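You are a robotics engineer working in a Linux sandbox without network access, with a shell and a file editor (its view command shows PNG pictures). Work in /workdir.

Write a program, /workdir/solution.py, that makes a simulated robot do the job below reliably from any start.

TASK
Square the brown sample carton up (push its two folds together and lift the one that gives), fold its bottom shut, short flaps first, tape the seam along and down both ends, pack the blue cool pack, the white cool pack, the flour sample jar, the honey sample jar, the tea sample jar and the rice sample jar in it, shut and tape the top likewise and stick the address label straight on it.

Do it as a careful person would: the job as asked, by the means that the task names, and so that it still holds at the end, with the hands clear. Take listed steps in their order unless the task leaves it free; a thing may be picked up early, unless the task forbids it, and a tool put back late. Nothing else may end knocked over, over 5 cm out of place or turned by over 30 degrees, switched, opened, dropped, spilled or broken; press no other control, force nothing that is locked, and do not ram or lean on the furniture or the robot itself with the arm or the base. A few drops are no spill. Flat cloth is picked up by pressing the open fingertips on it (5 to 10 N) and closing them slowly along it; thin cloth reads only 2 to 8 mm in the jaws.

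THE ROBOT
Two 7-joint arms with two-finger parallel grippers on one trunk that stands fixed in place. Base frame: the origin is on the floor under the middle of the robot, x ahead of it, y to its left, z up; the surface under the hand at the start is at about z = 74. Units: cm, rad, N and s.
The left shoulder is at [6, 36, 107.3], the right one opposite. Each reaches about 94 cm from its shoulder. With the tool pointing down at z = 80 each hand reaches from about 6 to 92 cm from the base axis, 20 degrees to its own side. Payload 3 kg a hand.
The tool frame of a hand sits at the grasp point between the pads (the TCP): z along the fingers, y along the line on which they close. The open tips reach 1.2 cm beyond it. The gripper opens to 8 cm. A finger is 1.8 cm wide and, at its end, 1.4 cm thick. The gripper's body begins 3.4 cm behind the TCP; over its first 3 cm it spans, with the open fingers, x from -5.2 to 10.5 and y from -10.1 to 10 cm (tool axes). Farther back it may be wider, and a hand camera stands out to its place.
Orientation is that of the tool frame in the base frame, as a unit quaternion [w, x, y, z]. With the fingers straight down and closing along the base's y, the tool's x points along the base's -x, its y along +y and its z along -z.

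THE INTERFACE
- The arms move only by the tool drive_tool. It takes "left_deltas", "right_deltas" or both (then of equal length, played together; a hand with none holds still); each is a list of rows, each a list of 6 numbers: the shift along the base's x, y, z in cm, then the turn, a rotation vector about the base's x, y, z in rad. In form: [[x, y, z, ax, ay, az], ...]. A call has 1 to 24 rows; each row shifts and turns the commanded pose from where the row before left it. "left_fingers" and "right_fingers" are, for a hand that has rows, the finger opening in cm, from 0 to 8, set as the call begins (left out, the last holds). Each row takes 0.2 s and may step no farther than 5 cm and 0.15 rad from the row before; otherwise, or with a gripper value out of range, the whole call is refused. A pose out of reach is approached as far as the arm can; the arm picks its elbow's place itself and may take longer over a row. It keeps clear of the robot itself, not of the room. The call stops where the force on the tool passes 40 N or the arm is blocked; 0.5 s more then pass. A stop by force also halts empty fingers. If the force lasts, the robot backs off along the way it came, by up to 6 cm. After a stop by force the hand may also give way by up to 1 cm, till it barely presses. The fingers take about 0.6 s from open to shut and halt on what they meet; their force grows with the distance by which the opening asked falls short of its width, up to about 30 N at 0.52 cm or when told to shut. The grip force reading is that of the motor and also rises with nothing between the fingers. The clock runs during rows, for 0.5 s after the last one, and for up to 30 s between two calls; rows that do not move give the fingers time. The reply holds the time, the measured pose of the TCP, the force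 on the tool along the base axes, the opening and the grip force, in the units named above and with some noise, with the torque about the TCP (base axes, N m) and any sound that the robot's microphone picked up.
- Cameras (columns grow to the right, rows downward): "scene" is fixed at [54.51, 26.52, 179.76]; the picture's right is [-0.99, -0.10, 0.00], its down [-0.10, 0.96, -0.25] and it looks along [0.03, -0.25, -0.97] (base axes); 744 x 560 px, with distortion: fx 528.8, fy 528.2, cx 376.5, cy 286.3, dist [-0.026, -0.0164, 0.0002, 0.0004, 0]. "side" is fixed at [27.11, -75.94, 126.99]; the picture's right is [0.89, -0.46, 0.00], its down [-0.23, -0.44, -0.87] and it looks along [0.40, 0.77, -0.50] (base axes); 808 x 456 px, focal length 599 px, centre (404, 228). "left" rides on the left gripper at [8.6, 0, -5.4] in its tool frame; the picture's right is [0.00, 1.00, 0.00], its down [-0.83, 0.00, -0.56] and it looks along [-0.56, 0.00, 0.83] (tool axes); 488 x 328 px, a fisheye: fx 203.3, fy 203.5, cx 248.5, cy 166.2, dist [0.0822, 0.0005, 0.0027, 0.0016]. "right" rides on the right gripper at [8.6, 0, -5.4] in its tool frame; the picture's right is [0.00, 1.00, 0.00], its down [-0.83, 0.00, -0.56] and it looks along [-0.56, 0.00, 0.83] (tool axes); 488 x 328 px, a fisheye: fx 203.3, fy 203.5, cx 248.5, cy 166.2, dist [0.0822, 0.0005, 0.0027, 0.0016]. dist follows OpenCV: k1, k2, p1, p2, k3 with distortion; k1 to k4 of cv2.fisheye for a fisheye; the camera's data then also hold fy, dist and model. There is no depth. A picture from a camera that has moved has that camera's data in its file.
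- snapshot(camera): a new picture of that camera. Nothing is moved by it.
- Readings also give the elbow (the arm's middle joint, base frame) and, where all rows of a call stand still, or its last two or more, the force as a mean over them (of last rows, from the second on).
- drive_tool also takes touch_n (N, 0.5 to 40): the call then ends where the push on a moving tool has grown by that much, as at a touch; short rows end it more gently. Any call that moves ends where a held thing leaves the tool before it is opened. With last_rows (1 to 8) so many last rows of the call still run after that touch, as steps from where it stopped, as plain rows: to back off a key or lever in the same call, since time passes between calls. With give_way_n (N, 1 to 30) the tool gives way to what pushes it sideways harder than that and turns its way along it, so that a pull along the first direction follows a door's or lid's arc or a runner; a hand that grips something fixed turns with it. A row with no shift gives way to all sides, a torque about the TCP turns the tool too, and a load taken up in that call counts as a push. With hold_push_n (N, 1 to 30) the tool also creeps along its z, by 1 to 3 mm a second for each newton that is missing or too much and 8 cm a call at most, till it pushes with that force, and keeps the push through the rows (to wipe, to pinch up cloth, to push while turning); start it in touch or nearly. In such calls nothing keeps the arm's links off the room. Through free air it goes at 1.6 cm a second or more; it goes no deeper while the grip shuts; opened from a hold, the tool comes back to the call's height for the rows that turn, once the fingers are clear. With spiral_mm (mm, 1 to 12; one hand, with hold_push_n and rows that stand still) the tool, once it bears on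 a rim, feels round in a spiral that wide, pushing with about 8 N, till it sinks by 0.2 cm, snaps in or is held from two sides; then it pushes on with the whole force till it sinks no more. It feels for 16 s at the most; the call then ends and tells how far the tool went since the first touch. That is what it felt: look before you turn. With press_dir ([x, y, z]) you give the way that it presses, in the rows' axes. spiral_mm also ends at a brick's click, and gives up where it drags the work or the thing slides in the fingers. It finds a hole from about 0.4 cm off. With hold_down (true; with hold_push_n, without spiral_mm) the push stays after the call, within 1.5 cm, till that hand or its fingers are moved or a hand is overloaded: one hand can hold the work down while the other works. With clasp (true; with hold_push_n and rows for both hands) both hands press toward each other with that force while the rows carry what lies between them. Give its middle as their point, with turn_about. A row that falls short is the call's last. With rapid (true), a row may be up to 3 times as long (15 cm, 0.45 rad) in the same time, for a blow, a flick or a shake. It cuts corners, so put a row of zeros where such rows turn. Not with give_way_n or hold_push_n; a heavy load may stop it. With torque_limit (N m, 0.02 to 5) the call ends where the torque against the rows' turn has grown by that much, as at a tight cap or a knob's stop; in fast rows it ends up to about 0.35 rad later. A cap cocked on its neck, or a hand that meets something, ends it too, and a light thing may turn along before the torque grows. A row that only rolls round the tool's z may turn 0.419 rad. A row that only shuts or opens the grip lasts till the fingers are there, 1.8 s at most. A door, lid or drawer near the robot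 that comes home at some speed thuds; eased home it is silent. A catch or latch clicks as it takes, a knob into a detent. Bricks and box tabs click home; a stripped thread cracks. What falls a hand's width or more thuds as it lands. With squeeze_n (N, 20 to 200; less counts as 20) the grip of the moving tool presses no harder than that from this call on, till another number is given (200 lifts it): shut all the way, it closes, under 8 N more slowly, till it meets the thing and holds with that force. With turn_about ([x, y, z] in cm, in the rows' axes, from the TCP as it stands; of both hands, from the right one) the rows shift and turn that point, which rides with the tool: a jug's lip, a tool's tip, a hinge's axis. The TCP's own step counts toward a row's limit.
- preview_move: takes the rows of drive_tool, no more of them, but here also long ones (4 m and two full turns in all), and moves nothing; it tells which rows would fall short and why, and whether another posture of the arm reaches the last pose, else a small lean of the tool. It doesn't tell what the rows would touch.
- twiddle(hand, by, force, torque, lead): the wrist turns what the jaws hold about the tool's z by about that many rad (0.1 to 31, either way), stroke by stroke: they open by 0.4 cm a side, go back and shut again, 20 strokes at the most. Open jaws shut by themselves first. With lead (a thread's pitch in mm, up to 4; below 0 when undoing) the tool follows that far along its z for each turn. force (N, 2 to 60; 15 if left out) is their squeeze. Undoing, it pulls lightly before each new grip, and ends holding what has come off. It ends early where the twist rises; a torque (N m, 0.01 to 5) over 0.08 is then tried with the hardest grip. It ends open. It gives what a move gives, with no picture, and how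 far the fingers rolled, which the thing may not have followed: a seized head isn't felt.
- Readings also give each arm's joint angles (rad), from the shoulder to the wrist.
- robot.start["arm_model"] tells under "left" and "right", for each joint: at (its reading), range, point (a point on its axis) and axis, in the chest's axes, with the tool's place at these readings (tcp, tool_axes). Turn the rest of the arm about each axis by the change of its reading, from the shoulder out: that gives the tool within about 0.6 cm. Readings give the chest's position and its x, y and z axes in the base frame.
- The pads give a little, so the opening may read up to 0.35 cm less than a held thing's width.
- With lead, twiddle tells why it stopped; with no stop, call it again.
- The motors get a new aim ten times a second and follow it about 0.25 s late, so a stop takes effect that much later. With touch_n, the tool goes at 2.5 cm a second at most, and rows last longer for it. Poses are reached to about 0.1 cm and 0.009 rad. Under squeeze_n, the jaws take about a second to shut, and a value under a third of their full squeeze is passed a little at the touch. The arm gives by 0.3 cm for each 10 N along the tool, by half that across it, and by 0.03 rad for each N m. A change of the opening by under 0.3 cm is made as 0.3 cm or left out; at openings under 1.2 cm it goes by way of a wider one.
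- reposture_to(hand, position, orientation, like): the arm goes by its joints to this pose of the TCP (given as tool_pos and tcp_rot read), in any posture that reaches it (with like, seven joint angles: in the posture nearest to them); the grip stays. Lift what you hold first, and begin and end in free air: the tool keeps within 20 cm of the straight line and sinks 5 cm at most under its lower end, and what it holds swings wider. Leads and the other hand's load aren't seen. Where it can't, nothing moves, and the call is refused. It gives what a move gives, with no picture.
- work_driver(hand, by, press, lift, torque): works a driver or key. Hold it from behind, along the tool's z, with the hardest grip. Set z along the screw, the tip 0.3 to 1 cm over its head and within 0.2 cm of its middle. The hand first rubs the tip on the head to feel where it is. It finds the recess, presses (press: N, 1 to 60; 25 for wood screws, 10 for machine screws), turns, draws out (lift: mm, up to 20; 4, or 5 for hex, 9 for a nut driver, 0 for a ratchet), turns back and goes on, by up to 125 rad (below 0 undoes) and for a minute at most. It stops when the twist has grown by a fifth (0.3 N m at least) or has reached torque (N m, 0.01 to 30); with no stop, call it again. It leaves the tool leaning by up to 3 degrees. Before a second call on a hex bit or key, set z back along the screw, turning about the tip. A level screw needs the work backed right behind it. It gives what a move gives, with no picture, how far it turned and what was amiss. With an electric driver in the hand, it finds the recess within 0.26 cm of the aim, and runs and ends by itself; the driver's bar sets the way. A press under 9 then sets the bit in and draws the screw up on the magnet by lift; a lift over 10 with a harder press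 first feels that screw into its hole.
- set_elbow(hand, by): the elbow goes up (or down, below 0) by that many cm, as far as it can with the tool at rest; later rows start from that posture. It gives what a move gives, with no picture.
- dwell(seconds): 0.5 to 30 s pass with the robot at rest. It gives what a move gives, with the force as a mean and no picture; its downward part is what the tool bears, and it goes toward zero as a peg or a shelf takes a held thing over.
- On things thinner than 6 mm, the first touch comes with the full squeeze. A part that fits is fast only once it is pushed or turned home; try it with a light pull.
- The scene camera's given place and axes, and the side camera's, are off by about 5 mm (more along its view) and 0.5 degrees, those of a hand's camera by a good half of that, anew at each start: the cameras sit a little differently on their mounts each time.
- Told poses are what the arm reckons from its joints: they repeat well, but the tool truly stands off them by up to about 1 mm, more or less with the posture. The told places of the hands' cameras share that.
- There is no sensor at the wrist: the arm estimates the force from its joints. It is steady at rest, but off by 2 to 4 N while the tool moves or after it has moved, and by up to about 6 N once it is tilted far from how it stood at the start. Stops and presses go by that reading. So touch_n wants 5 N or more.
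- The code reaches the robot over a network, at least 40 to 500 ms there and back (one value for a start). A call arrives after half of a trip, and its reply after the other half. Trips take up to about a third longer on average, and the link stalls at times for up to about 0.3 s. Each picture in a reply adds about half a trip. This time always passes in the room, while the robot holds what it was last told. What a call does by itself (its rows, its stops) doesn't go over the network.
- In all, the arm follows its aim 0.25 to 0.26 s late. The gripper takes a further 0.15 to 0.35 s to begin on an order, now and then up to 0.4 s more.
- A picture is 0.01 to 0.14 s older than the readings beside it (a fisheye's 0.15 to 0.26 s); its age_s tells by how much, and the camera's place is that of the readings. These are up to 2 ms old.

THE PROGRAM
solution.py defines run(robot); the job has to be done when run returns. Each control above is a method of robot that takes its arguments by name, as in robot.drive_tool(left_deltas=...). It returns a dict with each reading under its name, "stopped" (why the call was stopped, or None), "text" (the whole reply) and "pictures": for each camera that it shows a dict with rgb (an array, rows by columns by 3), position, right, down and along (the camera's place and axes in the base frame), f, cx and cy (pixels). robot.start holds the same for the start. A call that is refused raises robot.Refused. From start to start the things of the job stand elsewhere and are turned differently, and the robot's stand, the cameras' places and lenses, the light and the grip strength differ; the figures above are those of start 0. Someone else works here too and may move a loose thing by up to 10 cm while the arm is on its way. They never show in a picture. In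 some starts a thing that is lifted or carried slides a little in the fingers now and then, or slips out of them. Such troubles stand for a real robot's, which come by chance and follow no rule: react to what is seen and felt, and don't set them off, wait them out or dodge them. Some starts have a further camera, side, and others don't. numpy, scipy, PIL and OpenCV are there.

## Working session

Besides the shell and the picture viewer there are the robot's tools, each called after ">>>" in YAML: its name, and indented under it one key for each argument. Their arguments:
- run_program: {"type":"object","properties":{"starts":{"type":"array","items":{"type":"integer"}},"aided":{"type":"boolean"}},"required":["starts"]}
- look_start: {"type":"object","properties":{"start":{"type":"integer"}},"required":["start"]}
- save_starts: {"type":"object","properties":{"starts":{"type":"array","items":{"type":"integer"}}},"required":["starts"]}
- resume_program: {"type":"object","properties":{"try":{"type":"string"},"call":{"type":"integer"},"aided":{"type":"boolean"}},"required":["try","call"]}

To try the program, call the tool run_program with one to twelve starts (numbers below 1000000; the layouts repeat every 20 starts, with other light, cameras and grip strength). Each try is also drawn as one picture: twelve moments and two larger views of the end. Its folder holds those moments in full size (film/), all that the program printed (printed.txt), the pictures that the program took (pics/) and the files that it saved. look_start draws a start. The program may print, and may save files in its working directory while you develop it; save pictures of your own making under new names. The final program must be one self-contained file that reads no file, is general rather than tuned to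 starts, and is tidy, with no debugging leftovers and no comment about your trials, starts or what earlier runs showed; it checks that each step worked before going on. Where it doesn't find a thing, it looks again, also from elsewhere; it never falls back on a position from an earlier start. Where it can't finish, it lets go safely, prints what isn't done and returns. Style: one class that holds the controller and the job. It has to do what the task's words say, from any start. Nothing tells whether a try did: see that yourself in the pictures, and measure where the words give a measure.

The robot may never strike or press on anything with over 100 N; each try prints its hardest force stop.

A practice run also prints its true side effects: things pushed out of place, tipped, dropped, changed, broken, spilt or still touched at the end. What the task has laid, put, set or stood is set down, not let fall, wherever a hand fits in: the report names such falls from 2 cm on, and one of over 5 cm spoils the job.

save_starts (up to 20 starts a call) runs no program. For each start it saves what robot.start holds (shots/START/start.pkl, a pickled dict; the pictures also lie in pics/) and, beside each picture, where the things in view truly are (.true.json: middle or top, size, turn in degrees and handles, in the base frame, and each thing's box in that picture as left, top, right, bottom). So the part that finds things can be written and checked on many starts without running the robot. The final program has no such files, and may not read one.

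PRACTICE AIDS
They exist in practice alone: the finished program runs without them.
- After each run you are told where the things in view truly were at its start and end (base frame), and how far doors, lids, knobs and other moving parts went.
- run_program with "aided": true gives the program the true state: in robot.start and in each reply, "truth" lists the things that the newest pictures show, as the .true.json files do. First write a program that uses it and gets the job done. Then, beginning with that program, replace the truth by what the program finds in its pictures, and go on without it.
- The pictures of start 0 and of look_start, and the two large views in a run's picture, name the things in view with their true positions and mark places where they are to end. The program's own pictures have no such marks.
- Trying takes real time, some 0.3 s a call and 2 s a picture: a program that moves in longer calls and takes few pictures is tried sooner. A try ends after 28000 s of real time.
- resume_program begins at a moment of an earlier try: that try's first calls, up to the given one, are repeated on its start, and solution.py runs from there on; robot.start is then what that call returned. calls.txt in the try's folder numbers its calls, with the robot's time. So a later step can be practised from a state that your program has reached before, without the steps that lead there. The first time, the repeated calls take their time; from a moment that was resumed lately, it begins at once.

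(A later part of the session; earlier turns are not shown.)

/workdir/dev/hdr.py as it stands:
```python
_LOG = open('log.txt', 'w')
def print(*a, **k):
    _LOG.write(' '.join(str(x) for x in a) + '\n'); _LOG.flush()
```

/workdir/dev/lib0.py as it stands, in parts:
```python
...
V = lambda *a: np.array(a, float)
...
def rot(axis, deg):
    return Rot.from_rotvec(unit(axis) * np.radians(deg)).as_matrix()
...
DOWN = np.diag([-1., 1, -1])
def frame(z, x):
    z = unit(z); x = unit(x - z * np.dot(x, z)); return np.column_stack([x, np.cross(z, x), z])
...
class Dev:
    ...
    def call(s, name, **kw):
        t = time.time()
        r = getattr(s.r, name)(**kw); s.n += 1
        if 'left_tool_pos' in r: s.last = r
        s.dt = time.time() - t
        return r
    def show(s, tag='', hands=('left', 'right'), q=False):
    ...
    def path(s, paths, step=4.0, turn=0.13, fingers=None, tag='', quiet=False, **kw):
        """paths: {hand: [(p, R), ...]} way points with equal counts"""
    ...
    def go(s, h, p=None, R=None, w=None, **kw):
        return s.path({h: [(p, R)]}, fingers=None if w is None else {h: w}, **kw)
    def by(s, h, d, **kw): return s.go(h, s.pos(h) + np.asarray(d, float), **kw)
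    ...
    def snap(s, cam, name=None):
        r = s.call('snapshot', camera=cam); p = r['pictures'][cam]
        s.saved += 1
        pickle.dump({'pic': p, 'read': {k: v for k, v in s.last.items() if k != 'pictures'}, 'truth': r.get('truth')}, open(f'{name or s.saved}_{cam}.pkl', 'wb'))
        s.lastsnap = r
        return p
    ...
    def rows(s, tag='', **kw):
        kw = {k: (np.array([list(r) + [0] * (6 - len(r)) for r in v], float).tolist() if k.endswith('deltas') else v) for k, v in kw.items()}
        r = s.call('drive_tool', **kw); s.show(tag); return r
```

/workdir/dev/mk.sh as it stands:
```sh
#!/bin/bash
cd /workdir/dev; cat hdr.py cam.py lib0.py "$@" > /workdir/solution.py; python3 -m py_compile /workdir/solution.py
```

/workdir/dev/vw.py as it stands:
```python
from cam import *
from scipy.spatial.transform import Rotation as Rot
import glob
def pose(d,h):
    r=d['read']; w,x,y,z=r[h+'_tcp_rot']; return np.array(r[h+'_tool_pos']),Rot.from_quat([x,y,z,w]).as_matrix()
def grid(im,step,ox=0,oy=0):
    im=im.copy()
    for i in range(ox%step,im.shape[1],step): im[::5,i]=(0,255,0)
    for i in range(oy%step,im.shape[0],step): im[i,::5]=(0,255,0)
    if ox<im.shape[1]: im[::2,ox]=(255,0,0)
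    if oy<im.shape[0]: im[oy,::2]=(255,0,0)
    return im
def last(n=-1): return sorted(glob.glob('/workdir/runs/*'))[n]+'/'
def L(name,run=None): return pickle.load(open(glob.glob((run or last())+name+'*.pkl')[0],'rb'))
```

>>> run_program:
  starts: [9]
  aided: true

```text
start 9: the program ran to its end; ended at 23 s after 23 calls; force stops 0; side effects: out carton is still touched; out carton right is still touched; out carton left is still touched; picture: runs/005_start9/film.png
truly, at the start (base frame, cm): brown sample carton middle [59.0, -8.5, 74.2], turned -90.0 degrees; blue cool pack middle [45.9, 35.7, 75.2], turned -120.0 degrees; brown sample carton inside top [54.5, -8.5, 82.8], turned -90.0 degrees; white cool pack middle [57.3, 36.7, 75.2], turned -44.0 degrees; flour sample jar middle [48.5, 10.0, 76.0], turned -102.0 degrees; honey sample jar middle [44.9, 18.2, 76.0], turned 13.0 degrees; tea sample jar middle [57.0, 10.0, 76.0], turned -75.0 degrees; rice sample jar middle [44.9, 26.5, 76.0], turned 106.0 degrees; address label middle [72.0, 16.5, 81.5], turned -90.0 degrees; brown sample carton left bottom flap middle [50.0, -5.0, 74.9], turned to 0.0 degrees (shut 90.0, open 0.0); brown sample carton front bottom flap middle [49.6, -8.5, 74.2], turned to 0.0 degrees (shut 90.0, open 0.0); brown sample carton left wall middle [59.0, -5.0, 74.9], turned to 2.0 degrees (shut 90.0, open 0.0); brown sample carton back bottom flap middle [49.6, -25.5, 75.2], turned to 0.0 degrees (shut 90.0, open 0.0); brown sample carton left top flap middle [68.0, -5.0, 74.9], turned to 0.0 degrees (shut 90.0, open 0.0); brown sample carton back wall middle [59.0, -25.5, 75.2], turned to 178.0 degrees (shut 90.0, open 0.0); brown sample carton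 front top flap middle [68.4, -8.5, 74.2], turned to 0.0 degrees (shut 90.0, open 0.0)
truly, at the end (base frame, cm): brown sample carton middle [59.1, -7.9, 75.0], turned -90.0 degrees; blue cool pack middle [45.9, 35.7, 75.2], turned -120.0 degrees; brown sample carton inside top [54.6, -7.3, 83.6], turned -90.0 degrees; white cool pack middle [57.3, 36.7, 75.2], turned -44.0 degrees; flour sample jar middle [48.5, 10.0, 76.0], turned -102.0 degrees; honey sample jar middle [44.9, 18.2, 76.0], turned 13.0 degrees; tea sample jar middle [57.0, 10.0, 76.0], turned -75.0 degrees; rice sample jar middle [44.9, 26.5, 76.0], turned 106.0 degrees; address label middle [72.0, 16.5, 81.5], turned -90.0 degrees; brown sample carton left wall middle [59.1, -4.4, 75.4], turned to 2.0 degrees (shut 90.0, open 0.0); brown sample carton right wall middle [59.0, -28.4, 76.6], turned to 2.0 degrees (shut 90.0, open 0.0); brown sample carton left bottom flap middle [50.1, -4.4, 75.4], turned to 0.0 degrees (shut 90.0, open 0.0); brown sample carton back wall middle [59.0, -24.8, 77.1], turned to 178.0 degrees (shut 90.0, open 0.0); brown sample carton left top flap middle [68.0, -4.4, 75.4], turned to 0.0 degrees (shut 90.0, open 0.0); brown sample carton right bottom flap middle [50.0, -28.3, 76.6], turned to -0.0 degrees (shut 90.0, open 0.0); brown sample carton right top flap middle [68.0, -28.4, 76.6], turned to -0.0 degrees (shut 90.0, open 0.0)
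truly, parts that move: brown sample carton left bottom flap turns from 90 (shut) to 0 (open) degrees: 0 at the start, 0 to 0 on the way, 0 at the end; brown sample carton front bottom flap turns from 90 (shut) to 0 (open) degrees: 0 at the start, 0 to 0 on the way, 0 at the end; brown sample carton left wall turns from 90 (shut) to 0 (open) degrees: 2 at the start, 2 to 2 on the way, 2 at the end; brown sample carton back bottom flap turns from 90 (shut) to 0 (open) degrees: 0 at the start, 0 to 0 on the way, 0 at the end; brown sample carton left top flap turns from 90 (shut) to 0 (open) degrees: 0 at the start, 0 to 0 on the way, 0 at the end; brown sample carton back wall turns from 90 (shut) to 0 (open) degrees: 178 at the start, 178 to 178 on the way, 178 at the end; brown sample carton front top flap turns from 90 (shut) to 0 (open) degrees: 0 at the start, 0 to 0 on the way, 0 at the end; brown sample carton right wall turns from 90 (shut) to 0 (open) degrees: 2 at the start, 2 to 2 on the way, 2 at the end
```

```bash
/workdir/dev/lg
```

```text
/workdir/runs/005_start9/
[1] 3s  L[59.01,5.23,89.95] F[-1,1,1] w0.00 R[59.02,-39.64,89.96] F[1,-1,0] w0.00 C[59.0,-8.5,74.2]y-90t0 lw=2 rw=2
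[2] 5s  L[58.99,5.09,75.49] F[0,0,2] w0.00 R[59.05,-39.62,75.52] F[1,-1,1] w0.00 C[59.0,-8.5,74.2]y-90t0 lw=2 rw=2
[4] 6s  L[58.97,4.57,75.33] F[-2,0,3] w0.00 R[58.93,-38.75,75.28] F[1,-1,0] w0.00 C[59.0,-8.5,74.2]y-90t0 lw=2
[5] 7s  L[58.98,4.6,75.33] F[-2,0,3] w0.00 R[58.95,-38.59,75.28] F[1,-1,0] w0.00 C[59.0,-8.5,74.2]y-90t0 lw=2
[6] 8s  L[58.99,4.6,75.33] F[-2,0,3] w0.00 R[58.9,-38.49,75.29] F[1,-1,-1] w0.00 C[59.0,-8.5,74.2]y-90t0 lw=2
[7] 9s  L[58.99,4.6,75.33] F[-2,0,2] w0.00 R[59.0,-38.37,75.29] F[0,-1,-1] w0.00 C[59.0,-8.5,74.2]y-90t0 lw=2
[8] 10s  L[58.99,4.6,75.33] F[-2,0,2] w0.00 R[58.9,-38.3,75.26] F[1,-1,-1] w0.00 C[59.0,-8.4,74.2]y-90t0 lw=2
[9] 11s  L[58.99,4.61,75.33] F[-2,1,3] w0.00 R[58.96,-38.18,75.27] F[0,-2,-1] w0.00 C[59.0,-8.3,74.2]y-90t0 lw=2
[10] 12s  L[58.99,4.62,75.33] F[-2,1,2] w0.00 R[58.91,-38.14,75.27] F[0,-3,-1] w0.00 C[59.0,-8.2,74.2]y-90t0 lw=2
[11] 12s  L[58.97,4.67,75.35] F[-2,3,3] w0.00 R[58.97,-38.06,75.31] F[1,-4,-1] w0.00 C[59.0,-8.2,74.2]y-90t0 lw=2
[12] 13s  L[58.98,4.72,75.35] F[-2,4,3] w0.00 R[58.98,-38.01,75.31] F[1,-6,-1] w0.00 C[59.1,-8.1,74.2]y-90t0 lw=2
[13] 14s  L[58.99,4.72,75.35] F[-1,3,3] w0.00 R[58.97,-38.02,75.5] F[0,-4,-1] w0.00 C[59.1,-8.1,74.2]y-90t0 lw=2
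[14] 15s  L[59.0,4.72,75.32] F[-1,4,2] w0.00 R[58.97,-38.01,75.9] F[0,-5,-1] w0.00 C[59.1,-8.1,74.3]y-90t1 lw=2
[15] 16s  L[59.0,4.7,75.32] F[-1,3,2] w0.00 R[58.94,-38.02,76.13] F[1,-4,-1] w0.00 C[59.0,-8.1,74.4]y-90t1 lw=2
[16] 17s  L[59.01,4.75,75.32] F[-1,4,3] w0.00 R[58.93,-37.95,76.45] F[0,-6,-2] w0.00 C[59.0,-8.1,74.4]y-90t1 lw=2
[17] 18s  L[59.01,4.74,75.32] F[-1,4,3] w0.00 R[58.94,-37.94,76.72] F[1,-5,-1] w0.00 C[59.0,-8.1,74.5]y-90t2 lw=2
[18] 19s  L[59.01,4.77,75.32] F[-1,5,3] w0.00 R[58.94,-37.9,77.05] F[1,-7,-2] w0.00 C[59.0,-8.1,74.6]y-90t2 lw=2
[19] 20s  L[59.03,4.82,75.34] F[-1,5,3] w0.00 R[58.97,-37.87,77.39] F[0,-7,-2] w0.00 C[59.0,-8.0,74.7]y-90t3 lw=2
[20] 21s  L[59.03,4.84,75.34] F[-1,6,3] w0.00 R[58.98,-37.81,77.63] F[0,-8,-2] w0.00 C[59.0,-8.0,74.8]y-90t3 lw=2
[21] 22s  L[59.03,4.84,75.33] F[-1,6,4] w0.00 R[58.93,-37.75,77.98] F[0,-8,-1] w0.00 C[59.0,-8.0,74.9]y-90t3 lw=2
[22] 23s  L[59.04,4.88,75.33] F[-1,7,3] w0.00 R[59.01,-37.71,78.25] F[0,-10,-1] w0.00 C[59.1,-7.9,75.0]y-90t4 lw=2
```

```bash
cd /workdir/dev && cat > e3.py <<'EOF'
def run(robot):
    s = Dev(robot); s.keys = ('lw','rw')
    for i in range(14):
        r = s.rows(right_deltas=[[0,.2,0],[0,0,0]])
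        if r['stopped']: break
    s.snap('side')
EOF
./mk.sh e3.py
```

```text
(no output)
```

>>> resume_program:
  try: "005_start9"
  call: 22
  aided: true

```text
start 9: the program ran to its end; ended at 31 s after 9 calls; force stops 1, the hardest at 40 N; side effects: out carton right is still touched; out carton left is still touched; picture: runs/006_start9/film.png
truly, at the start (base frame, cm): brown sample carton middle [59.0, -8.5, 74.2], turned -90.0 degrees; blue cool pack middle [45.9, 35.7, 75.2], turned -120.0 degrees; brown sample carton inside top [54.5, -8.5, 82.8], turned -90.0 degrees; white cool pack middle [57.3, 36.7, 75.2], turned -44.0 degrees; flour sample jar middle [48.5, 10.0, 76.0], turned -102.0 degrees; honey sample jar middle [44.9, 18.2, 76.0], turned 13.0 degrees; tea sample jar middle [57.0, 10.0, 76.0], turned -75.0 degrees; rice sample jar middle [44.9, 26.5, 76.0], turned 106.0 degrees; address label middle [72.0, 16.5, 81.5], turned -90.0 degrees; brown sample carton left bottom flap middle [50.0, -5.0, 74.9], turned to 0.0 degrees (shut 90.0, open 0.0); brown sample carton front bottom flap middle [49.6, -8.5, 74.2], turned to 0.0 degrees (shut 90.0, open 0.0); brown sample carton left wall middle [59.0, -5.0, 74.9], turned to 2.0 degrees (shut 90.0, open 0.0); brown sample carton back bottom flap middle [49.6, -25.5, 75.2], turned to 0.0 degrees (shut 90.0, open 0.0); brown sample carton left top flap middle [68.0, -5.0, 74.9], turned to 0.0 degrees (shut 90.0, open 0.0); brown sample carton back wall middle [59.0, -25.5, 75.2], turned to 178.0 degrees (shut 90.0, open 0.0); brown sample carton front top flap middle [68.4, -8.5, 74.2], turned to 0.0 degrees (shut 90.0, open 0.0)
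truly, at the end (base frame, cm): brown sample carton middle [58.8, -7.1, 74.8], turned -90.0 degrees; blue cool pack middle [45.9, 35.7, 75.2], turned -120.0 degrees; brown sample carton inside top [54.4, -6.7, 83.4], turned -90.0 degrees; white cool pack middle [57.3, 36.7, 75.2], turned -44.0 degrees; flour sample jar middle [48.5, 10.0, 76.0], turned -102.0 degrees; honey sample jar middle [44.9, 18.2, 76.0], turned 13.0 degrees; tea sample jar middle [57.0, 10.0, 76.0], turned -75.0 degrees; rice sample jar middle [44.9, 26.5, 76.0], turned 106.0 degrees; address label middle [72.0, 16.5, 81.5], turned -90.0 degrees; brown sample carton left wall middle [58.8, -3.5, 75.7], turned to 5.3 degrees (shut 90.0, open 0.0); brown sample carton right wall middle [58.8, -27.6, 76.5], turned to 5.3 degrees (shut 90.0, open 0.0); brown sample carton left top flap middle [67.8, -3.6, 75.7], turned to 0.0 degrees (shut 90.0, open 0.0); brown sample carton back wall middle [58.8, -24.0, 77.5], turned to 174.7 degrees (shut 90.0, open 0.0); brown sample carton right top flap middle [67.8, -27.6, 76.5], turned to -0.0 degrees (shut 90.0, open 0.0); brown sample carton right bottom flap middle [49.8, -27.6, 76.5], turned to -0.0 degrees (shut 90.0, open 0.0); brown sample carton left bottom flap middle [49.8, -3.5, 75.7], turned to 0.0 degrees (shut 90.0, open 0.0)
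truly, parts that move: brown sample carton left bottom flap turns from 90 (shut) to 0 (open) degrees: 0 at the start, 0 to 0 on the way, 0 at the end; brown sample carton front bottom flap turns from 90 (shut) to 0 (open) degrees: 0 at the start, 0 to 0 on the way, 0 at the end; brown sample carton left wall turns from 90 (shut) to 0 (open) degrees: 2 at the start, 2 to 5.3 on the way, 5.3 at the end; brown sample carton back bottom flap turns from 90 (shut) to 0 (open) degrees: 0 at the start, 0 to 0 on the way, 0 at the end; brown sample carton left top flap turns from 90 (shut) to 0 (open) degrees: 0 at the start, 0 to 0 on the way, 0 at the end; brown sample carton back wall turns from 90 (shut) to 0 (open) degrees: 178 at the start, 174.7 to 178 on the way, 174.7 at the end; brown sample carton front top flap turns from 90 (shut) to 0 (open) degrees: 0 at the start, 0 to 0 on the way, 0 at the end; brown sample carton right wall turns from 90 (shut) to 0 (open) degrees: 2 at the start, 2 to 5.3 on the way, 5.3 at the end
```

```bash
/workdir/dev/lg
```

```text
/workdir/runs/006_start9/
[1] 24s  L[59.07,4.96,75.34] F[-1,8,4] w0.00 R[59.01,-37.61,78.29] F[0,-12,-1] w0.00 C[59.0,-7.9,75.0]y-90t4 lw=2 rw=2
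[2] 25s  L[59.06,5.04,75.32] F[-1,10,4] w0.00 R[58.95,-37.53,78.35] F[0,-13,-1] w0.00 C[59.0,-7.8,75.0]y-90t4 lw=2 rw=2
[3] 26s  L[59.11,5.18,75.35] F[-1,13,4] w0.00 R[58.97,-37.41,78.31] F[0,-16,0] w0.00 C[59.0,-7.7,75.0]y-90t4 lw=2 rw=2
[4] 27s  L[59.14,5.27,75.34] F[-2,14,4] w0.00 R[58.92,-37.3,78.32] F[0,-18,0] w0.00 C[59.0,-7.6,75.0]y-90t4 lw=2 rw=2
[5] 28s  L[59.15,5.36,75.34] F[-2,16,5] w0.00 R[58.95,-37.21,78.28] F[0,-20,0] w0.00 C[59.0,-7.5,75.0]y-90t4 lw=2 rw=2
[6] 29s  L[59.15,5.46,75.33] F[-2,17,5] w0.00 R[58.94,-37.11,78.37] F[0,-22,0] w0.00 C[59.0,-7.4,75.0]y-90t4 lw=2 rw=2
[7] 30s  L[59.22,5.52,75.35] F[-2,22,7] w0.00 R[59.0,-37.02,78.34] F[1,-24,0] w0.00 C[59.0,-7.3,75.0]y-90t4 lw=2 rw=2
[8] 31s  L[59.23,5.71,75.37] F[-2,4,3] w0.92 R[58.98,-36.86,78.46] F[0,-7,-1] w0.00 C[59.1,-7.1,74.8]y-91t3 lw=5 rw=5
     | stopped in row 2 (left hand): the force on the tool passed its limit at 40 N (the readings are from after the stop); the commanded pose is now the mea
```

```bash
cd /workdir/dev && cat > e3.py <<'EOF'
def run(robot):
    s = Dev(robot); s.keys = ('lw','rw')
    RL = frame(-Z, Y); RR = frame(-Z, Y)
    s.path({'left': [(V(59,5.4,90), RL)], 'right': [(V(59,-39.6,90), RR)]}, fingers={'left': 4, 'right': 4})
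    s.path({'left': [(V(59,5.4,75.5), RL)], 'right': [(V(59,-39.6,75.5), RR)]}, step=2.5)
    s.snap('side')
    s.path({'left': [(V(59,4.5,75.35), RL)], 'right': [(V(59,-38.7,75.35), RR)]}, step=2.5)
    s.rows(right_deltas=[[0,.2,0]]*5+[[0,0,0]]*2)
    s.rows(right_deltas=[[0,.04,0.4]]*5+[[0,0,0]]*2)
    for i in range(12):
        r = s.rows(right_deltas=[[0,.1,0],[0,0,0]], left_deltas=[[0,-.1,0],[0,0,0]])
        if r['stopped']: break
        lw=[t['now'] for t in r['truth'] if 'left wall' in t['name']][0]
        if lw>9: break
    s.snap('side')
    for i in range(8):
        r = s.rows(right_deltas=[[0,.1+.06*i,0.5],[0,.1+.06*i,0.5],[0,0,0]])
    s.snap('side')
EOF
./mk.sh e3.py
```

```text
(no output)
```

>>> run_program:
  starts: [9]
  aided: true

```text
start 9: the program ran to its end; ended at 30 s after 28 calls; force stops 1, the hardest at 40 N; side effects: out carton right is still touched; out carton left is still touched; picture: runs/007_start9/film.png
truly, at the start (base frame, cm): brown sample carton middle [59.0, -8.5, 74.2], turned -90.0 degrees; blue cool pack middle [45.9, 35.7, 75.2], turned -120.0 degrees; brown sample carton inside top [54.5, -8.5, 82.8], turned -90.0 degrees; white cool pack middle [57.3, 36.7, 75.2], turned -44.0 degrees; flour sample jar middle [48.5, 10.0, 76.0], turned -102.0 degrees; honey sample jar middle [44.9, 18.2, 76.0], turned 13.0 degrees; tea sample jar middle [57.0, 10.0, 76.0], turned -75.0 degrees; rice sample jar middle [44.9, 26.5, 76.0], turned 106.0 degrees; address label middle [72.0, 16.5, 81.5], turned -90.0 degrees; brown sample carton left bottom flap middle [50.0, -5.0, 74.9], turned to 0.0 degrees (shut 90.0, open 0.0); brown sample carton front bottom flap middle [49.6, -8.5,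 74.2], turned to 0.0 degrees (shut 90.0, open 0.0); brown sample carton left wall middle [59.0, -5.0, 74.9], turned to 2.0 degrees (shut 90.0, open 0.0); brown sample carton back bottom flap middle [49.6, -25.5, 75.2], turned to 0.0 degrees (shut 90.0, open 0.0); brown sample carton left top flap middle [68.0, -5.0, 74.9], turned to 0.0 degrees (shut 90.0, open 0.0); brown sample carton back wall middle [59.0, -25.5, 75.2], turned to 178.0 degrees (shut 90.0, open 0.0); brown sample carton front top flap middle [68.4, -8.5, 74.2], turned to 0.0 degrees (shut 90.0, open 0.0)
truly, at the end (base frame, cm): brown sample carton middle [59.1, -7.7, 74.2], turned -90.0 degrees; blue cool pack middle [45.9, 35.7, 75.2], turned -120.0 degrees; brown sample carton inside top [54.6, -7.7, 82.9], turned -90.0 degrees; white cool pack middle [57.3, 36.7, 75.2], turned -44.0 degrees; flour sample jar middle [48.5, 10.0, 76.0], turned -102.0 degrees; honey sample jar middle [44.9, 18.2, 76.0], turned 13.0 degrees; tea sample jar middle [57.0, 10.0, 76.0], turned -75.0 degrees; rice sample jar middle [44.9, 26.5, 76.0], turned 106.0 degrees; address label middle [72.0, 16.5, 81.5], turned -90.0 degrees; brown sample carton left wall middle [59.1, -2.1, 80.0], turned to 39.7 degrees (shut 90.0, open 0.0); brown sample carton right wall middle [59.1, -26.3, 79.6], turned to 39.7 degrees (shut 90.0, open 0.0); brown sample carton left top flap middle [68.1, -2.1, 80.0], turned to 0.0 degrees (shut 90.0, open 0.0); brown sample carton left bottom flap middle [50.1, -2.1, 80.0], turned to 0.0 degrees (shut 90.0, open 0.0); brown sample carton right top flap middle [68.1, -26.3, 79.6], turned to 0.0 degrees (shut 90.0, open 0.0); brown sample carton right bottom flap middle [50.2, -26.4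, 79.6], turned to 0.0 degrees (shut 90.0, open 0.0); brown sample carton back wall middle [59.1, -20.8, 85.4], turned to 140.3 degrees (shut 90.0, open 0.0)
truly, parts that move: brown sample carton left bottom flap turns from 90 (shut) to 0 (open) degrees: 0 at the start, 0 to 0 on the way, 0 at the end; brown sample carton front bottom flap turns from 90 (shut) to 0 (open) degrees: 0 at the start, 0 to 0 on the way, 0 at the end; brown sample carton left wall turns from 90 (shut) to 0 (open) degrees: 2 at the start, 2 to 39.7 on the way, 39.7 at the end; brown sample carton back bottom flap turns from 90 (shut) to 0 (open) degrees: 0 at the start, 0 to 0 on the way, 0 at the end; brown sample carton left top flap turns from 90 (shut) to 0 (open) degrees: 0 at the start, 0 to 0 on the way, 0 at the end; brown sample carton back wall turns from 90 (shut) to 0 (open) degrees: 178 at the start, 140.3 to 178 on the way, 140.3 at the end; brown sample carton front top flap turns from 90 (shut) to 0 (open) degrees: 0 at the start, 0 to 0 on the way, 0 at the end; brown sample carton right wall turns from 90 (shut) to 0 (open) degrees: 2 at the start, 2 to 39.7 on the way, 39.7 at the end
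```

```bash
/workdir/dev/lg
```

```text
/workdir/runs/007_start9/
[1] 3s  L[58.94,5.32,89.96] F[-1,1,1] w3.99 R[59.04,-39.64,90.01] F[1,-1,0] w3.99 C[59.0,-8.5,74.2]y-90t0 lw=2 rw=2
[2] 5s  L[59.02,5.43,75.46] F[0,0,3] w3.99 R[58.91,-39.62,75.45] F[1,-2,1] w3.99 C[59.0,-8.5,74.2]y-90t0 lw=2 rw=2
[4] 6s  L[58.95,4.47,75.37] F[-1,0,2] w3.99 R[59.04,-38.71,75.33] F[1,-1,0] w3.99 C[59.0,-8.5,74.2]y-90t0 lw=2
[5] 8s  L[59.03,4.77,75.33] F[-1,6,3] w3.99 R[59.05,-37.97,75.37] F[0,-7,1] w3.99 C[59.0,-8.1,74.2]y-90t0 lw=2
[6] 10s  L[59.07,4.86,75.33] F[-1,8,3] w3.99 R[59.03,-37.81,77.28] F[1,-8,-1] w3.99 C[59.0,-8.0,74.7]y-90t2 lw=2
[7] 11s  L[59.08,4.89,75.33] F[-1,11,3] w3.99 R[59.03,-37.77,77.3] F[1,-11,0] w3.99 C[59.0,-7.9,74.7]y-90t2 lw=2
[8] 12s  L[59.13,4.9,75.34] F[-1,12,4] w3.99 R[59.03,-37.77,77.32] F[1,-12,0] w3.99 C[59.0,-8.0,74.7]y-90t3 lw=2
[9] 13s  L[59.17,4.9,75.34] F[0,15,4] w3.99 R[59.08,-37.75,77.35] F[1,-14,0] w3.99 C[59.0,-7.9,74.7]y-90t3 lw=2
[10] 14s  L[59.14,4.9,75.34] F[0,16,5] w3.99 R[59.08,-37.75,77.38] F[1,-16,0] w3.99 C[59.0,-7.9,74.7]y-90t3 lw=2
[11] 14s  L[59.17,4.91,75.34] F[-1,18,5] w3.99 R[59.08,-37.73,77.35] F[1,-19,0] w3.99 C[59.0,-7.9,74.7]y-90t3 lw=2
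[12] 15s  L[59.18,4.91,75.34] F[-1,20,5] w3.99 R[59.08,-37.73,77.4] F[1,-21,0] w3.99 C[59.0,-7.9,74.7]y-90t3 lw=2
[13] 16s  L[59.24,4.86,75.33] F[-1,23,7] w3.99 R[59.03,-37.66,77.38] F[1,-22,1] w3.99 C[59.0,-8.0,74.2]y-90t0 lw=8
[14] 17s  L[59.3,4.84,75.34] F[-2,25,7] w3.99 R[59.08,-37.67,77.39] F[1,-24,1] w3.99 C[59.1,-8.0,74.2]y-90t0 lw=8
[15] 18s  L[59.29,4.83,75.34] F[-2,26,7] w3.99 R[59.06,-37.68,77.4] F[0,-26,1] w4.03 C[59.0,-8.0,74.2]y-90t0 lw=8
[16] 19s  L[59.31,4.83,75.34] F[-1,29,8] w3.99 R[59.05,-37.67,77.43] F[1,-28,2] w3.99 C[59.0,-8.0,74.2]y-90t0 lw=8
[17] 20s  L[59.35,4.84,75.36] F[-1,32,7] w3.99 R[59.05,-37.69,77.47] F[0,-30,2] w4.03 C[59.0,-8.0,74.2]y-90t0 lw=8
[18] 21s  L[59.32,4.84,75.36] F[-1,32,8] w3.99 R[59.05,-37.68,77.52] F[1,-32,2] w3.99 C[59.0,-8.0,74.2]y-90t0 lw=9
[20] 22s  L[59.35,4.87,75.36] F[-1,35,8] w3.99 R[59.1,-37.5,78.55] F[0,-34,4] w3.99 C[59.0,-8.0,74.2]y-90t0 lw=12 rw=12
[21] 24s  L[59.35,4.89,75.36] F[-1,35,8] w3.99 R[59.1,-37.23,79.68] F[-1,-36,6] w3.99 C[59.1,-8.0,74.2]y-90t0 lw=16 rw=16
[22] 25s  L[59.37,4.91,75.33] F[-1,36,8] w3.99 R[59.13,-36.83,80.79] F[1,-36,9] w3.99 C[59.1,-8.0,74.2]y-90t0 lw=21 rw=21
[23] 26s  L[59.37,5.06,75.35] F[-1,5,1] w3.99 R[59.12,-36.89,80.77] F[0,-6,0] w3.99 C[59.1,-7.9,74.7]y-90t2 lw=17 rw=17
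     | stopped in row 2 (left hand): the force on the tool passed its limit at 40 N (the readings are from after the stop); the commanded pose is now the mea
[24] 27s  L[59.41,5.1,75.35] F[-1,6,3] w3.99 R[59.15,-36.3,81.72] F[0,-7,0] w3.99 C[59.1,-7.8,74.4]y-90t1 lw=24 rw=24
[25] 28s  L[59.41,5.11,75.33] F[-1,6,3] w3.99 R[59.12,-35.54,82.83] F[0,-9,2] w3.99 C[59.1,-7.8,74.2]y-90t0 lw=30 rw=30
[26] 29s  L[59.41,5.2,75.33] F[-2,8,3] w3.99 R[59.15,-34.73,83.98] F[1,-12,5] w3.99 C[59.1,-7.8,74.2]y-90t0 lw=35 rw=35
[27] 30s  L[59.39,5.27,75.35] F[-2,10,4] w3.99 R[59.19,-33.84,85.11] F[-1,-14,7] w3.99 C[59.1,-7.7,74.2]y-90t0 lw=40 rw=40
```

```bash
cd /workdir/dev && cat > e3.py <<'EOF'
def run(robot):
    s = Dev(robot); s.keys = ('lw','rw')
    s.snap('side')
    def P(a):
        a = np.radians(a); return V(59.1, -19.7 - 17 * np.cos(a) - 1.15, 74.1 + 17 * np.sin(a))
    def arc(a0, a1):
        s.path({'right': [(P(a), None) for a in np.linspace(a0, a1, 5)[1:]]}, quiet=True); s.show(f'arc{a1}')
    arc(40, 50)
    s.go('right', P(50) + V(0,-1.5,0), step=.5); s.snap('side')
    s.go('right', P(50), step=.5)
    arc(50, 60); arc(60, 70); s.snap('side'); arc(70, 80); arc(80, 90); s.snap('side')
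    s.by('right', V(0,-6,0), step=1); s.call('dwell', seconds=5); s.show(); s.snap('side')
EOF
./mk.sh e3.py
```

```text
(no output)
```

>>> resume_program:
  try: "007_start9"
  call: 27
  aided: true

```text
start 9: the program ran to its end; ended at 47 s after 14 calls; force stops 2, the hardest at 46 N; side effects: none; picture: runs/008_start9/film.png
truly, at the start (base frame, cm): brown sample carton middle [59.0, -8.5, 74.2], turned -90.0 degrees; blue cool pack middle [45.9, 35.7, 75.2], turned -120.0 degrees; brown sample carton inside top [54.5, -8.5, 82.8], turned -90.0 degrees; white cool pack middle [57.3, 36.7, 75.2], turned -44.0 degrees; flour sample jar middle [48.5, 10.0, 76.0], turned -102.0 degrees; honey sample jar middle [44.9, 18.2, 76.0], turned 13.0 degrees; tea sample jar middle [57.0, 10.0, 76.0], turned -75.0 degrees; rice sample jar middle [44.9, 26.5, 76.0], turned 106.0 degrees; address label middle [72.0, 16.5, 81.5], turned -90.0 degrees; brown sample carton left bottom flap middle [50.0, -5.0, 74.9], turned to 0.0 degrees (shut 90.0, open 0.0); brown sample carton front bottom flap middle [49.6, -8.5, 74.2], turned to 0.0 degrees (shut 90.0, open 0.0); brown sample carton left wall middle [59.0, -5.0, 74.9], turned to 2.0 degrees (shut 90.0, open 0.0); brown sample carton back bottom flap middle [49.6, -25.5, 75.2], turned to 0.0 degrees (shut 90.0, open 0.0); brown sample carton left top flap middle [68.0, -5.0, 74.9], turned to 0.0 degrees (shut 90.0, open 0.0); brown sample carton back wall middle [59.0, -25.5, 75.2], turned to 178.0 degrees (shut 90.0, open 0.0); brown sample carton front top flap middle [68.4, -8.5, 74.2], turned to 0.0 degrees (shut 90.0, open 0.0)
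truly, at the end (base frame, cm): brown sample carton middle [59.7, -8.6, 74.2], turned -92.0 degrees; blue cool pack middle [45.9, 35.7, 75.2], turned -120.0 degrees; brown sample carton inside top [55.2, -8.5, 82.8], turned -92.0 degrees; white cool pack middle [57.3, 36.7, 75.2], turned -44.0 degrees; flour sample jar middle [48.5, 10.0, 76.0], turned -102.0 degrees; honey sample jar middle [44.9, 18.2, 76.0], turned 13.0 degrees; tea sample jar middle [57.0, 10.0, 76.0], turned -75.0 degrees; rice sample jar middle [44.9, 26.5, 76.0], turned 106.0 degrees; address label middle [72.0, 16.5, 81.5], turned -90.0 degrees; brown sample carton back wall middle [59.3, -23.0, 83.6], turned to 147.8 degrees (shut 90.0, open 0.0); brown sample carton left wall middle [59.8, -3.7, 79.1], turned to 32.2 degrees (shut 90.0, open 0.0); brown sample carton right wall middle [59.1, -27.9, 78.7], turned to 32.2 degrees (shut 90.0, open 0.0); brown sample carton back top flap middle [68.7, -23.2, 83.6], turned to 0.0 degrees (shut 90.0, open 0.0); brown sample carton left bottom flap middle [50.8, -3.4, 79.1], turned to 0.0 degrees (shut 90.0, open 0.0); brown sample carton back bottom flap middle [49.9, -22.7, 83.6], turned to 0.0 degrees (shut 90.0, open 0.0); brown sample carton left top flap middle [68.8, -3.9, 79.1], turned to 0.0 degrees (shut 90.0, open 0.0)
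truly, parts that move: brown sample carton left bottom flap turns from 90 (shut) to 0 (open) degrees: 0 at the start, 0 to 0 on the way, 0 at the end; brown sample carton front bottom flap turns from 90 (shut) to 0 (open) degrees: 0 at the start, 0 to 0 on the way, 0 at the end; brown sample carton left wall turns from 90 (shut) to 0 (open) degrees: 2 at the start, 2 to 97.6 on the way, 32.2 at the end; brown sample carton back bottom flap turns from 90 (shut) to 0 (open) degrees: 0 at the start, 0 to 0 on the way, 0 at the end; brown sample carton left top flap turns from 90 (shut) to 0 (open) degrees: 0 at the start, 0 to 0 on the way, 0 at the end; brown sample carton back wall turns from 90 (shut) to 0 (open) degrees: 178 at the start, 82.4 to 178 on the way, 147.8 at the end; brown sample carton front top flap turns from 90 (shut) to 0 (open) degrees: 0 at the start, 0 to 0 on the way, 0 at the end; brown sample carton right wall turns from 90 (shut) to 0 (open) degrees: 2 at the start, 2 to 97.6 on the way, 32.2 at the end
```

```bash
/workdir/dev/lg; cd /workdir/dev; cat > mont.py <<'EOF'
import sys
from vw import *
# usage: mont.py [run] cols scale crop(x0,y0,x1,y1 or -) names...
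a=sys.argv[1:]; run=last()
if a[0].startswith('r'): run=glob.glob('/workdir/runs/'+a[0][1:]+'*')[0]+'/'; a=a[1:]
cols,sc=int(a[0]),float(a[1]); crop=None if a[2]=='-' else list(map(int,a[2].split(',')))
files=[]
for n in a[3:]: files+=sorted(glob.glob(run+'pics/'+n+'.png'))
ims=[]
for f in files:
    im=cv2.imread(f)
    if crop: im=im[crop[1]:crop[3],crop[0]:crop[2]]
    im=cv2.resize(im,None,fx=sc,fy=sc,interpolation=cv2.INTER_AREA if sc<1 else cv2.INTER_CUBIC)
    cv2.putText(im,f.split('/')[-1][:-4],(3,14),0,.5,(0,255,255),1); ims.append(im)
h=max(i.shape[0] for i in ims); w=max(i.shape[1] for i in ims)
W=np.zeros((h*((len(ims)+cols-1)//cols),w*cols,3),np.uint8)
for k,i in enumerate(ims): W[k//cols*h:k//cols*h+i.shape[0],k%cols*w:k%cols*w+i.shape[1]]=i
cv2.imwrite('/workdir/v/a.png',W); print(len(ims),W.shape)
EOF
python3 mont.py 3 1 150,60,650,456 '*side'
```

```text
/workdir/runs/008_start9/
[2] 32s arc50 L[59.43,5.31,75.36] F[-2,11,5] w3.99 R[59.08,-31.69,86.91] F[1,-11,4] w3.99 C[59.1,-7.8,74.2]y-90t0 lw=51 rw=51
[3] 33s  R[59.12,-32.9,86.94] F[1,-2,1] w3.99 C[59.1,-8.1,74.6]y-90t2 lw=45 rw=45
[5] 34s  R[59.08,-31.94,87.2] F[1,-8,1] w3.99 C[59.1,-8.1,74.3]y-90t0 lw=51 rw=51
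[6] 36s arc60 L[59.62,5.44,75.88] F[-4,17,14] w3.99 R[59.07,-29.68,88.83] F[1,-14,1] w3.99 C[59.2,-8.5,74.2]y-90t0 lw=62 rw=62
[7] 37s arc70 L[59.87,5.75,76.24] F[0,26,21] w3.99 R[59.29,-26.75,90.39] F[1,-17,8] w3.99 C[59.4,-9.7,74.2]y-91t0 lw=77 rw=77
[9] 38s arc80 L[59.66,5.52,75.39] F[-6,4,5] w4.03 R[58.97,-24.37,90.59] F[-1,-29,3] w3.99 C[58.9,-13.2,74.2]y-91t0 lw=98 rw=98
     | the left wrist leant on something,up to 18 N
[10] 40s arc90 L[59.94,5.97,75.41] F[-1,2,3] w3.99 R[59.22,-23.77,90.98] F[0,-5,-1] w3.99 C[59.5,-12.3,74.2]y-92t0 lw=96 rw=96
     | the left wrist leant on something,up to 26 N
     | stopped in row 3 (right hand): the force on the tool passed its limit at 46 N (the readings are from after the stop); the commanded pose is now the me
[12] 41s  R[59.17,-29.66,90.93] F[2,-1,-1] w3.99 C[59.7,-9.0,74.2]y-92t0 lw=62 rw=62
[13] 47s  L[59.92,5.94,75.38] F[-1,1,3] w3.99 R[59.16,-29.64,90.91] F[2,-1,-1] w3.99 C[59.7,-8.6,74.2]y-92t0 lw=32 rw=32
5 (792, 1500, 3)
```

View /workdir/v/a.png

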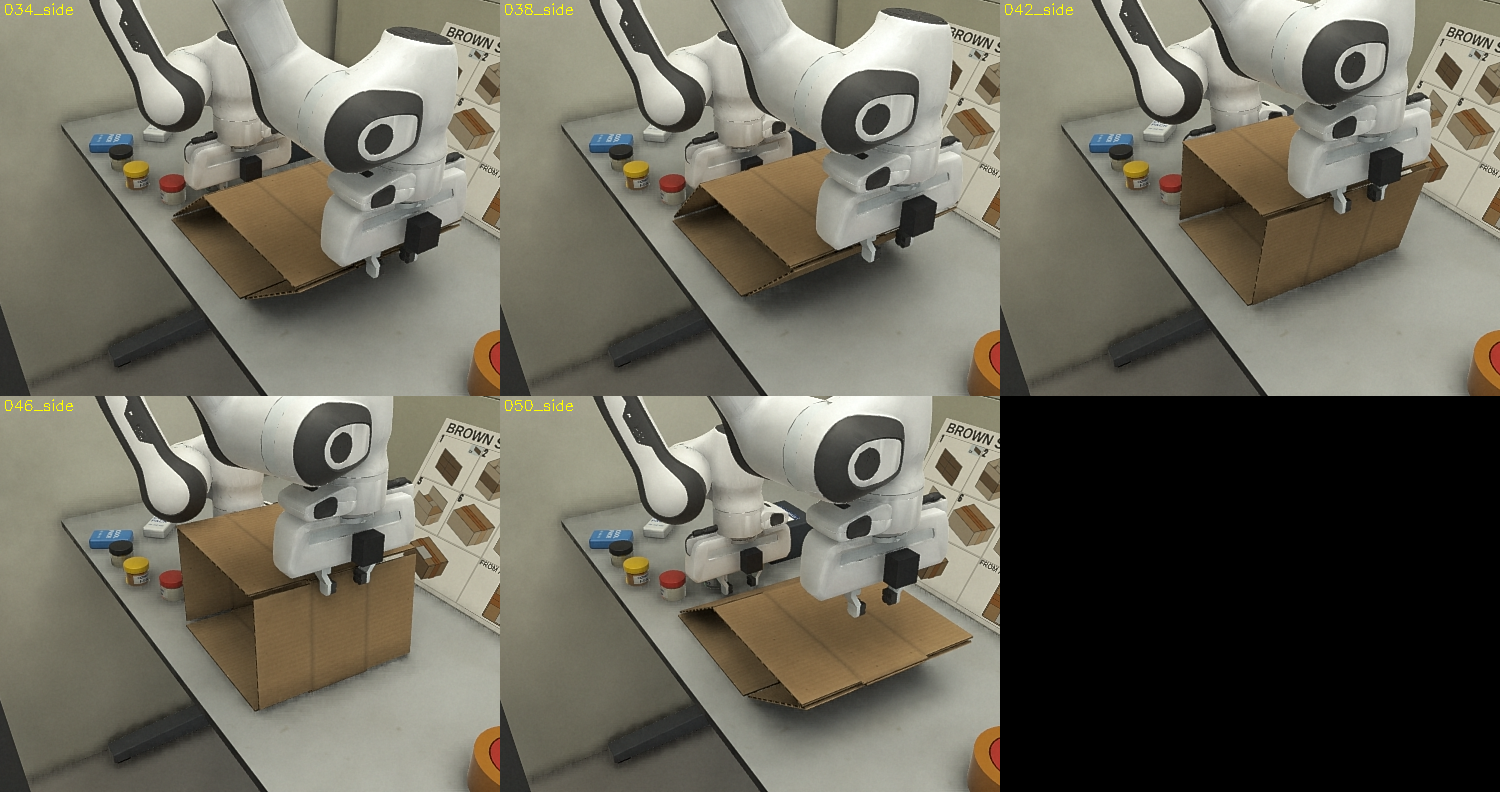

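```bash
cd /workdir/dev
cat > e4.py <<'EOF'
def tv(s, name, key='now'):
    for t in s.last['truth']:
        if t['name'].endswith(name): return t[key]
def run(robot):
    s = Dev(robot); s.keys = ('lw','rw')
    RL = frame(-Z, Y); g = 9
    RR = rot(X, g) @ DOWN
    pad = V(0,-4,1.2); tip = V(0,4,1.2)       # outer pad edge, inner tip edge (tool frame)
    def rt(p, R=RR, o=pad): return (p - R @ o, R)
    s.path({'left': [(V(59,5.4,90), RL)], 'right': [rt(V(59,-38.6,88))]}, fingers={'left': 4, 'right': 8})
    s.path({'left': [(V(59,5.4,75.4), RL)], 'right': [rt(V(59,-38.6,74.4))]}, step=2.5)
    s.snap('side')
    s.path({'left': [(V(59,4.5,75.35), RL)], 'right': [rt(V(59,-37.8,74.38))]}, step=2.5)
    s.rows(right_deltas=[[0,.2,0]]*5+[[0,0,0]]*2)
    s.rows(right_deltas=[[0,.04,0.5]]*5+[[0,0,0]]*2)
    for i in range(12):
        r = s.rows(right_deltas=[[0,.1,0],[0,0,0]], left_deltas=[[0,-.1,0],[0,0,0]])
        if r['stopped'] or tv(s,'left wall') > 6: break
    s.snap('side')
    r = s.rows(right_deltas=[[0,0,0.6]]*5)
    s.snap('side')
EOF
./mk.sh e4.py
```

```text
(no output)
```

>>> run_program:
  starts: [9]
  aided: true

```text
start 9: the program ran to its end; ended at 23 s after 21 calls; force stops 0; side effects: out carton right is still touched; out carton back is still touched; out carton left is still touched; picture: runs/009_start9/film.png
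truly, at the start (base frame, cm): brown sample carton middle [59.0, -8.5, 74.2], turned -90.0 degrees; blue cool pack middle [45.9, 35.7, 75.2], turned -120.0 degrees; brown sample carton inside top [54.5, -8.5, 82.8], turned -90.0 degrees; white cool pack middle [57.3, 36.7, 75.2], turned -44.0 degrees; flour sample jar middle [48.5, 10.0, 76.0], turned -102.0 degrees; honey sample jar middle [44.9, 18.2, 76.0], turned 13.0 degrees; tea sample jar middle [57.0, 10.0, 76.0], turned -75.0 degrees; rice sample jar middle [44.9, 26.5, 76.0], turned 106.0 degrees; address label middle [72.0, 16.5, 81.5], turned -90.0 degrees; brown sample carton left bottom flap middle [50.0, -5.0, 74.9], turned to 0.0 degrees (shut 90.0, open 0.0); brown sample carton front bottom flap middle [49.6, -8.5, 74.2], turned to 0.0 degrees (shut 90.0, open 0.0); brown sample carton left wall middle [59.0, -5.0, 74.9], turned to 2.0 degrees (shut 90.0, open 0.0); brown sample carton back bottom flap middle [49.6, -25.5, 75.2], turned to 0.0 degrees (shut 90.0, open 0.0); brown sample carton left top flap middle [68.0, -5.0, 74.9], turned to 0.0 degrees (shut 90.0, open 0.0); brown sample carton back wall middle [59.0, -25.5, 75.2], turned to 178.0 degrees (shut 90.0, open 0.0); brown sample carton front top flap middle [68.4, -8.5, 74.2], turned to 0.0 degrees (shut 90.0, open 0.0)
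truly, at the end (base frame, cm): brown sample carton middle [59.0, -8.6, 74.2], turned -90.0 degrees; blue cool pack middle [45.9, 35.7, 75.2], turned -120.0 degrees; brown sample carton inside top [54.6, -8.6, 82.8], turned -90.0 degrees; white cool pack middle [57.3, 36.7, 75.2], turned -44.0 degrees; flour sample jar middle [48.5, 10.0, 76.0], turned -102.0 degrees; honey sample jar middle [44.9, 18.2, 76.0], turned 13.0 degrees; tea sample jar middle [57.0, 10.0, 76.0], turned -75.0 degrees; rice sample jar middle [44.9, 26.5, 76.0], turned 106.0 degrees; address label middle [72.0, 16.5, 81.5], turned -90.0 degrees; brown sample carton right wall middle [59.1, -28.5, 77.5], turned to 22.7 degrees (shut 90.0, open 0.0); brown sample carton back wall middle [59.1, -24.2, 81.1], turned to 157.3 degrees (shut 90.0, open 0.0); brown sample carton left wall middle [59.0, -4.3, 77.8], turned to 22.7 degrees (shut 90.0, open 0.0); brown sample carton right top flap middle [68.1, -28.4, 77.5], turned to -0.0 degrees (shut 90.0, open 0.0); brown sample carton right bottom flap middle [50.1, -28.5, 77.5], turned to -0.0 degrees (shut 90.0, open 0.0); brown sample carton back top flap middle [68.5, -24.2, 81.1], turned to 0.0 degrees (shut 90.0, open 0.0); brown sample carton back bottom flap middle [49.7, -24.3, 81.1], turned to 0.0 degrees (shut 90.0, open 0.0)
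truly, parts that move: brown sample carton left bottom flap turns from 90 (shut) to 0 (open) degrees: 0 at the start, 0 to 0 on the way, 0 at the end; brown sample carton front bottom flap turns from 90 (shut) to 0 (open) degrees: 0 at the start, 0 to 0 on the way, 0 at the end; brown sample carton left wall turns from 90 (shut) to 0 (open) degrees: 2 at the start, 2 to 22.7 on the way, 22.7 at the end; brown sample carton back bottom flap turns from 90 (shut) to 0 (open) degrees: 0 at the start, 0 to 0 on the way, 0 at the end; brown sample carton left top flap turns from 90 (shut) to 0 (open) degrees: 0 at the start, 0 to 0 on the way, 0 at the end; brown sample carton back wall turns from 90 (shut) to 0 (open) degrees: 178 at the start, 157.3 to 178 on the way, 157.3 at the end; brown sample carton front top flap turns from 90 (shut) to 0 (open) degrees: 0 at the start, 0 to 0 on the way, 0 at the end; brown sample carton right wall turns from 90 (shut) to 0 (open) degrees: 2 at the start, 2 to 22.7 on the way, 22.7 at the end
```

```bash
/workdir/dev/lg
```

```text
/workdir/runs/009_start9/
[1] 3s  L[58.95,5.4,90.0] F[-1,1,1] w3.99 R[58.96,-34.75,89.87] F[1,0,0] w7.99 C[59.0,-8.5,74.2]y-90t0 lw=2 rw=2
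[2] 5s  L[59.03,5.34,75.38] F[0,0,3] w3.99 R[59.04,-34.89,76.17] F[1,-1,1] w7.99 C[59.0,-8.5,74.2]y-90t0 lw=2 rw=2
[4] 6s  L[59.01,4.5,75.34] F[-1,0,2] w3.99 R[59.06,-34.07,76.16] F[1,-1,0] w7.99 C[59.0,-8.5,74.2]y-90t0 lw=2 rw=2
[5] 8s  L[59.04,4.75,75.34] F[-2,6,2] w3.99 R[59.08,-33.27,76.15] F[0,-5,-1] w7.99 C[59.0,-8.1,74.2]y-90t0 lw=2 rw=2
[6] 10s  L[59.04,4.82,75.33] F[-1,7,2] w3.99 R[59.06,-33.1,78.66] F[1,-6,-1] w7.99 C[59.0,-8.0,74.9]y-90t4 lw=2 rw=2
[7] 11s  L[59.08,4.82,75.33] F[-1,8,3] w3.99 R[59.02,-33.09,78.65] F[1,-8,-1] w7.99 C[59.0,-8.0,74.9]y-90t4 lw=2 rw=2
[8] 12s  L[59.11,4.81,75.31] F[-1,10,3] w3.99 R[59.04,-33.09,78.66] F[1,-10,0] w7.99 C[59.0,-8.0,74.9]y-90t4 lw=2 rw=2
[9] 13s  L[59.11,4.8,75.31] F[-1,12,4] w3.99 R[59.03,-33.08,78.69] F[1,-12,0] w7.99 C[59.0,-8.0,74.9]y-90t4 lw=2 rw=2
[10] 14s  L[59.16,4.79,75.31] F[-1,14,3] w3.99 R[59.05,-33.09,78.66] F[1,-14,0] w8.02 C[59.0,-8.0,74.9]y-90t4 lw=2 rw=2
[11] 14s  L[59.14,4.79,75.31] F[-1,16,4] w3.99 R[59.06,-33.08,78.7] F[1,-16,0] w8.02 C[59.0,-8.0,74.9]y-90t4 lw=2 rw=2
[12] 15s  L[59.17,4.78,75.34] F[-1,17,4] w3.99 R[59.06,-33.08,78.71] F[1,-16,0] w8.02 C[59.0,-8.0,74.9]y-90t4 lw=2 rw=2
[13] 16s  L[59.2,4.77,75.34] F[-1,20,4] w3.99 R[59.09,-33.05,78.77] F[1,-19,0] w8.02 C[59.0,-8.0,75.0]y-90t4 lw=2 rw=2
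[14] 17s  L[59.21,4.76,75.34] F[-1,23,5] w3.99 R[59.1,-33.07,78.73] F[1,-21,0] w8.02 C[59.0,-8.1,74.9]y-90t4 lw=2 rw=2
[15] 18s  L[59.23,4.74,75.34] F[-1,23,5] w3.99 R[59.09,-33.07,78.7] F[1,-22,0] w8.02 C[59.0,-8.1,74.9]y-90t4 lw=2 rw=2
[16] 19s  L[59.24,4.74,75.34] F[-1,26,6] w3.99 R[59.14,-33.06,78.79] F[1,-25,1] w8.02 C[59.0,-8.1,75.0]y-90t4 lw=2 rw=2
[17] 20s  L[59.35,4.74,75.34] F[-1,29,5] w3.99 R[59.13,-33.06,78.79] F[1,-27,1] w8.02 C[59.0,-8.1,75.0]y-90t4 lw=2 rw=2
[18] 21s  L[59.35,4.72,75.35] F[-1,30,5] w3.99 R[59.12,-32.93,78.88] F[1,-28,3] w8.02 C[59.0,-8.1,74.2]y-90t0 lw=12 rw=12
[20] 23s  L[59.25,4.31,75.34] F[0,20,4] w3.99 R[59.14,-32.48,81.91] F[0,-21,4] w8.02 C[59.0,-8.6,74.2]y-90t0 lw=23 rw=23
```

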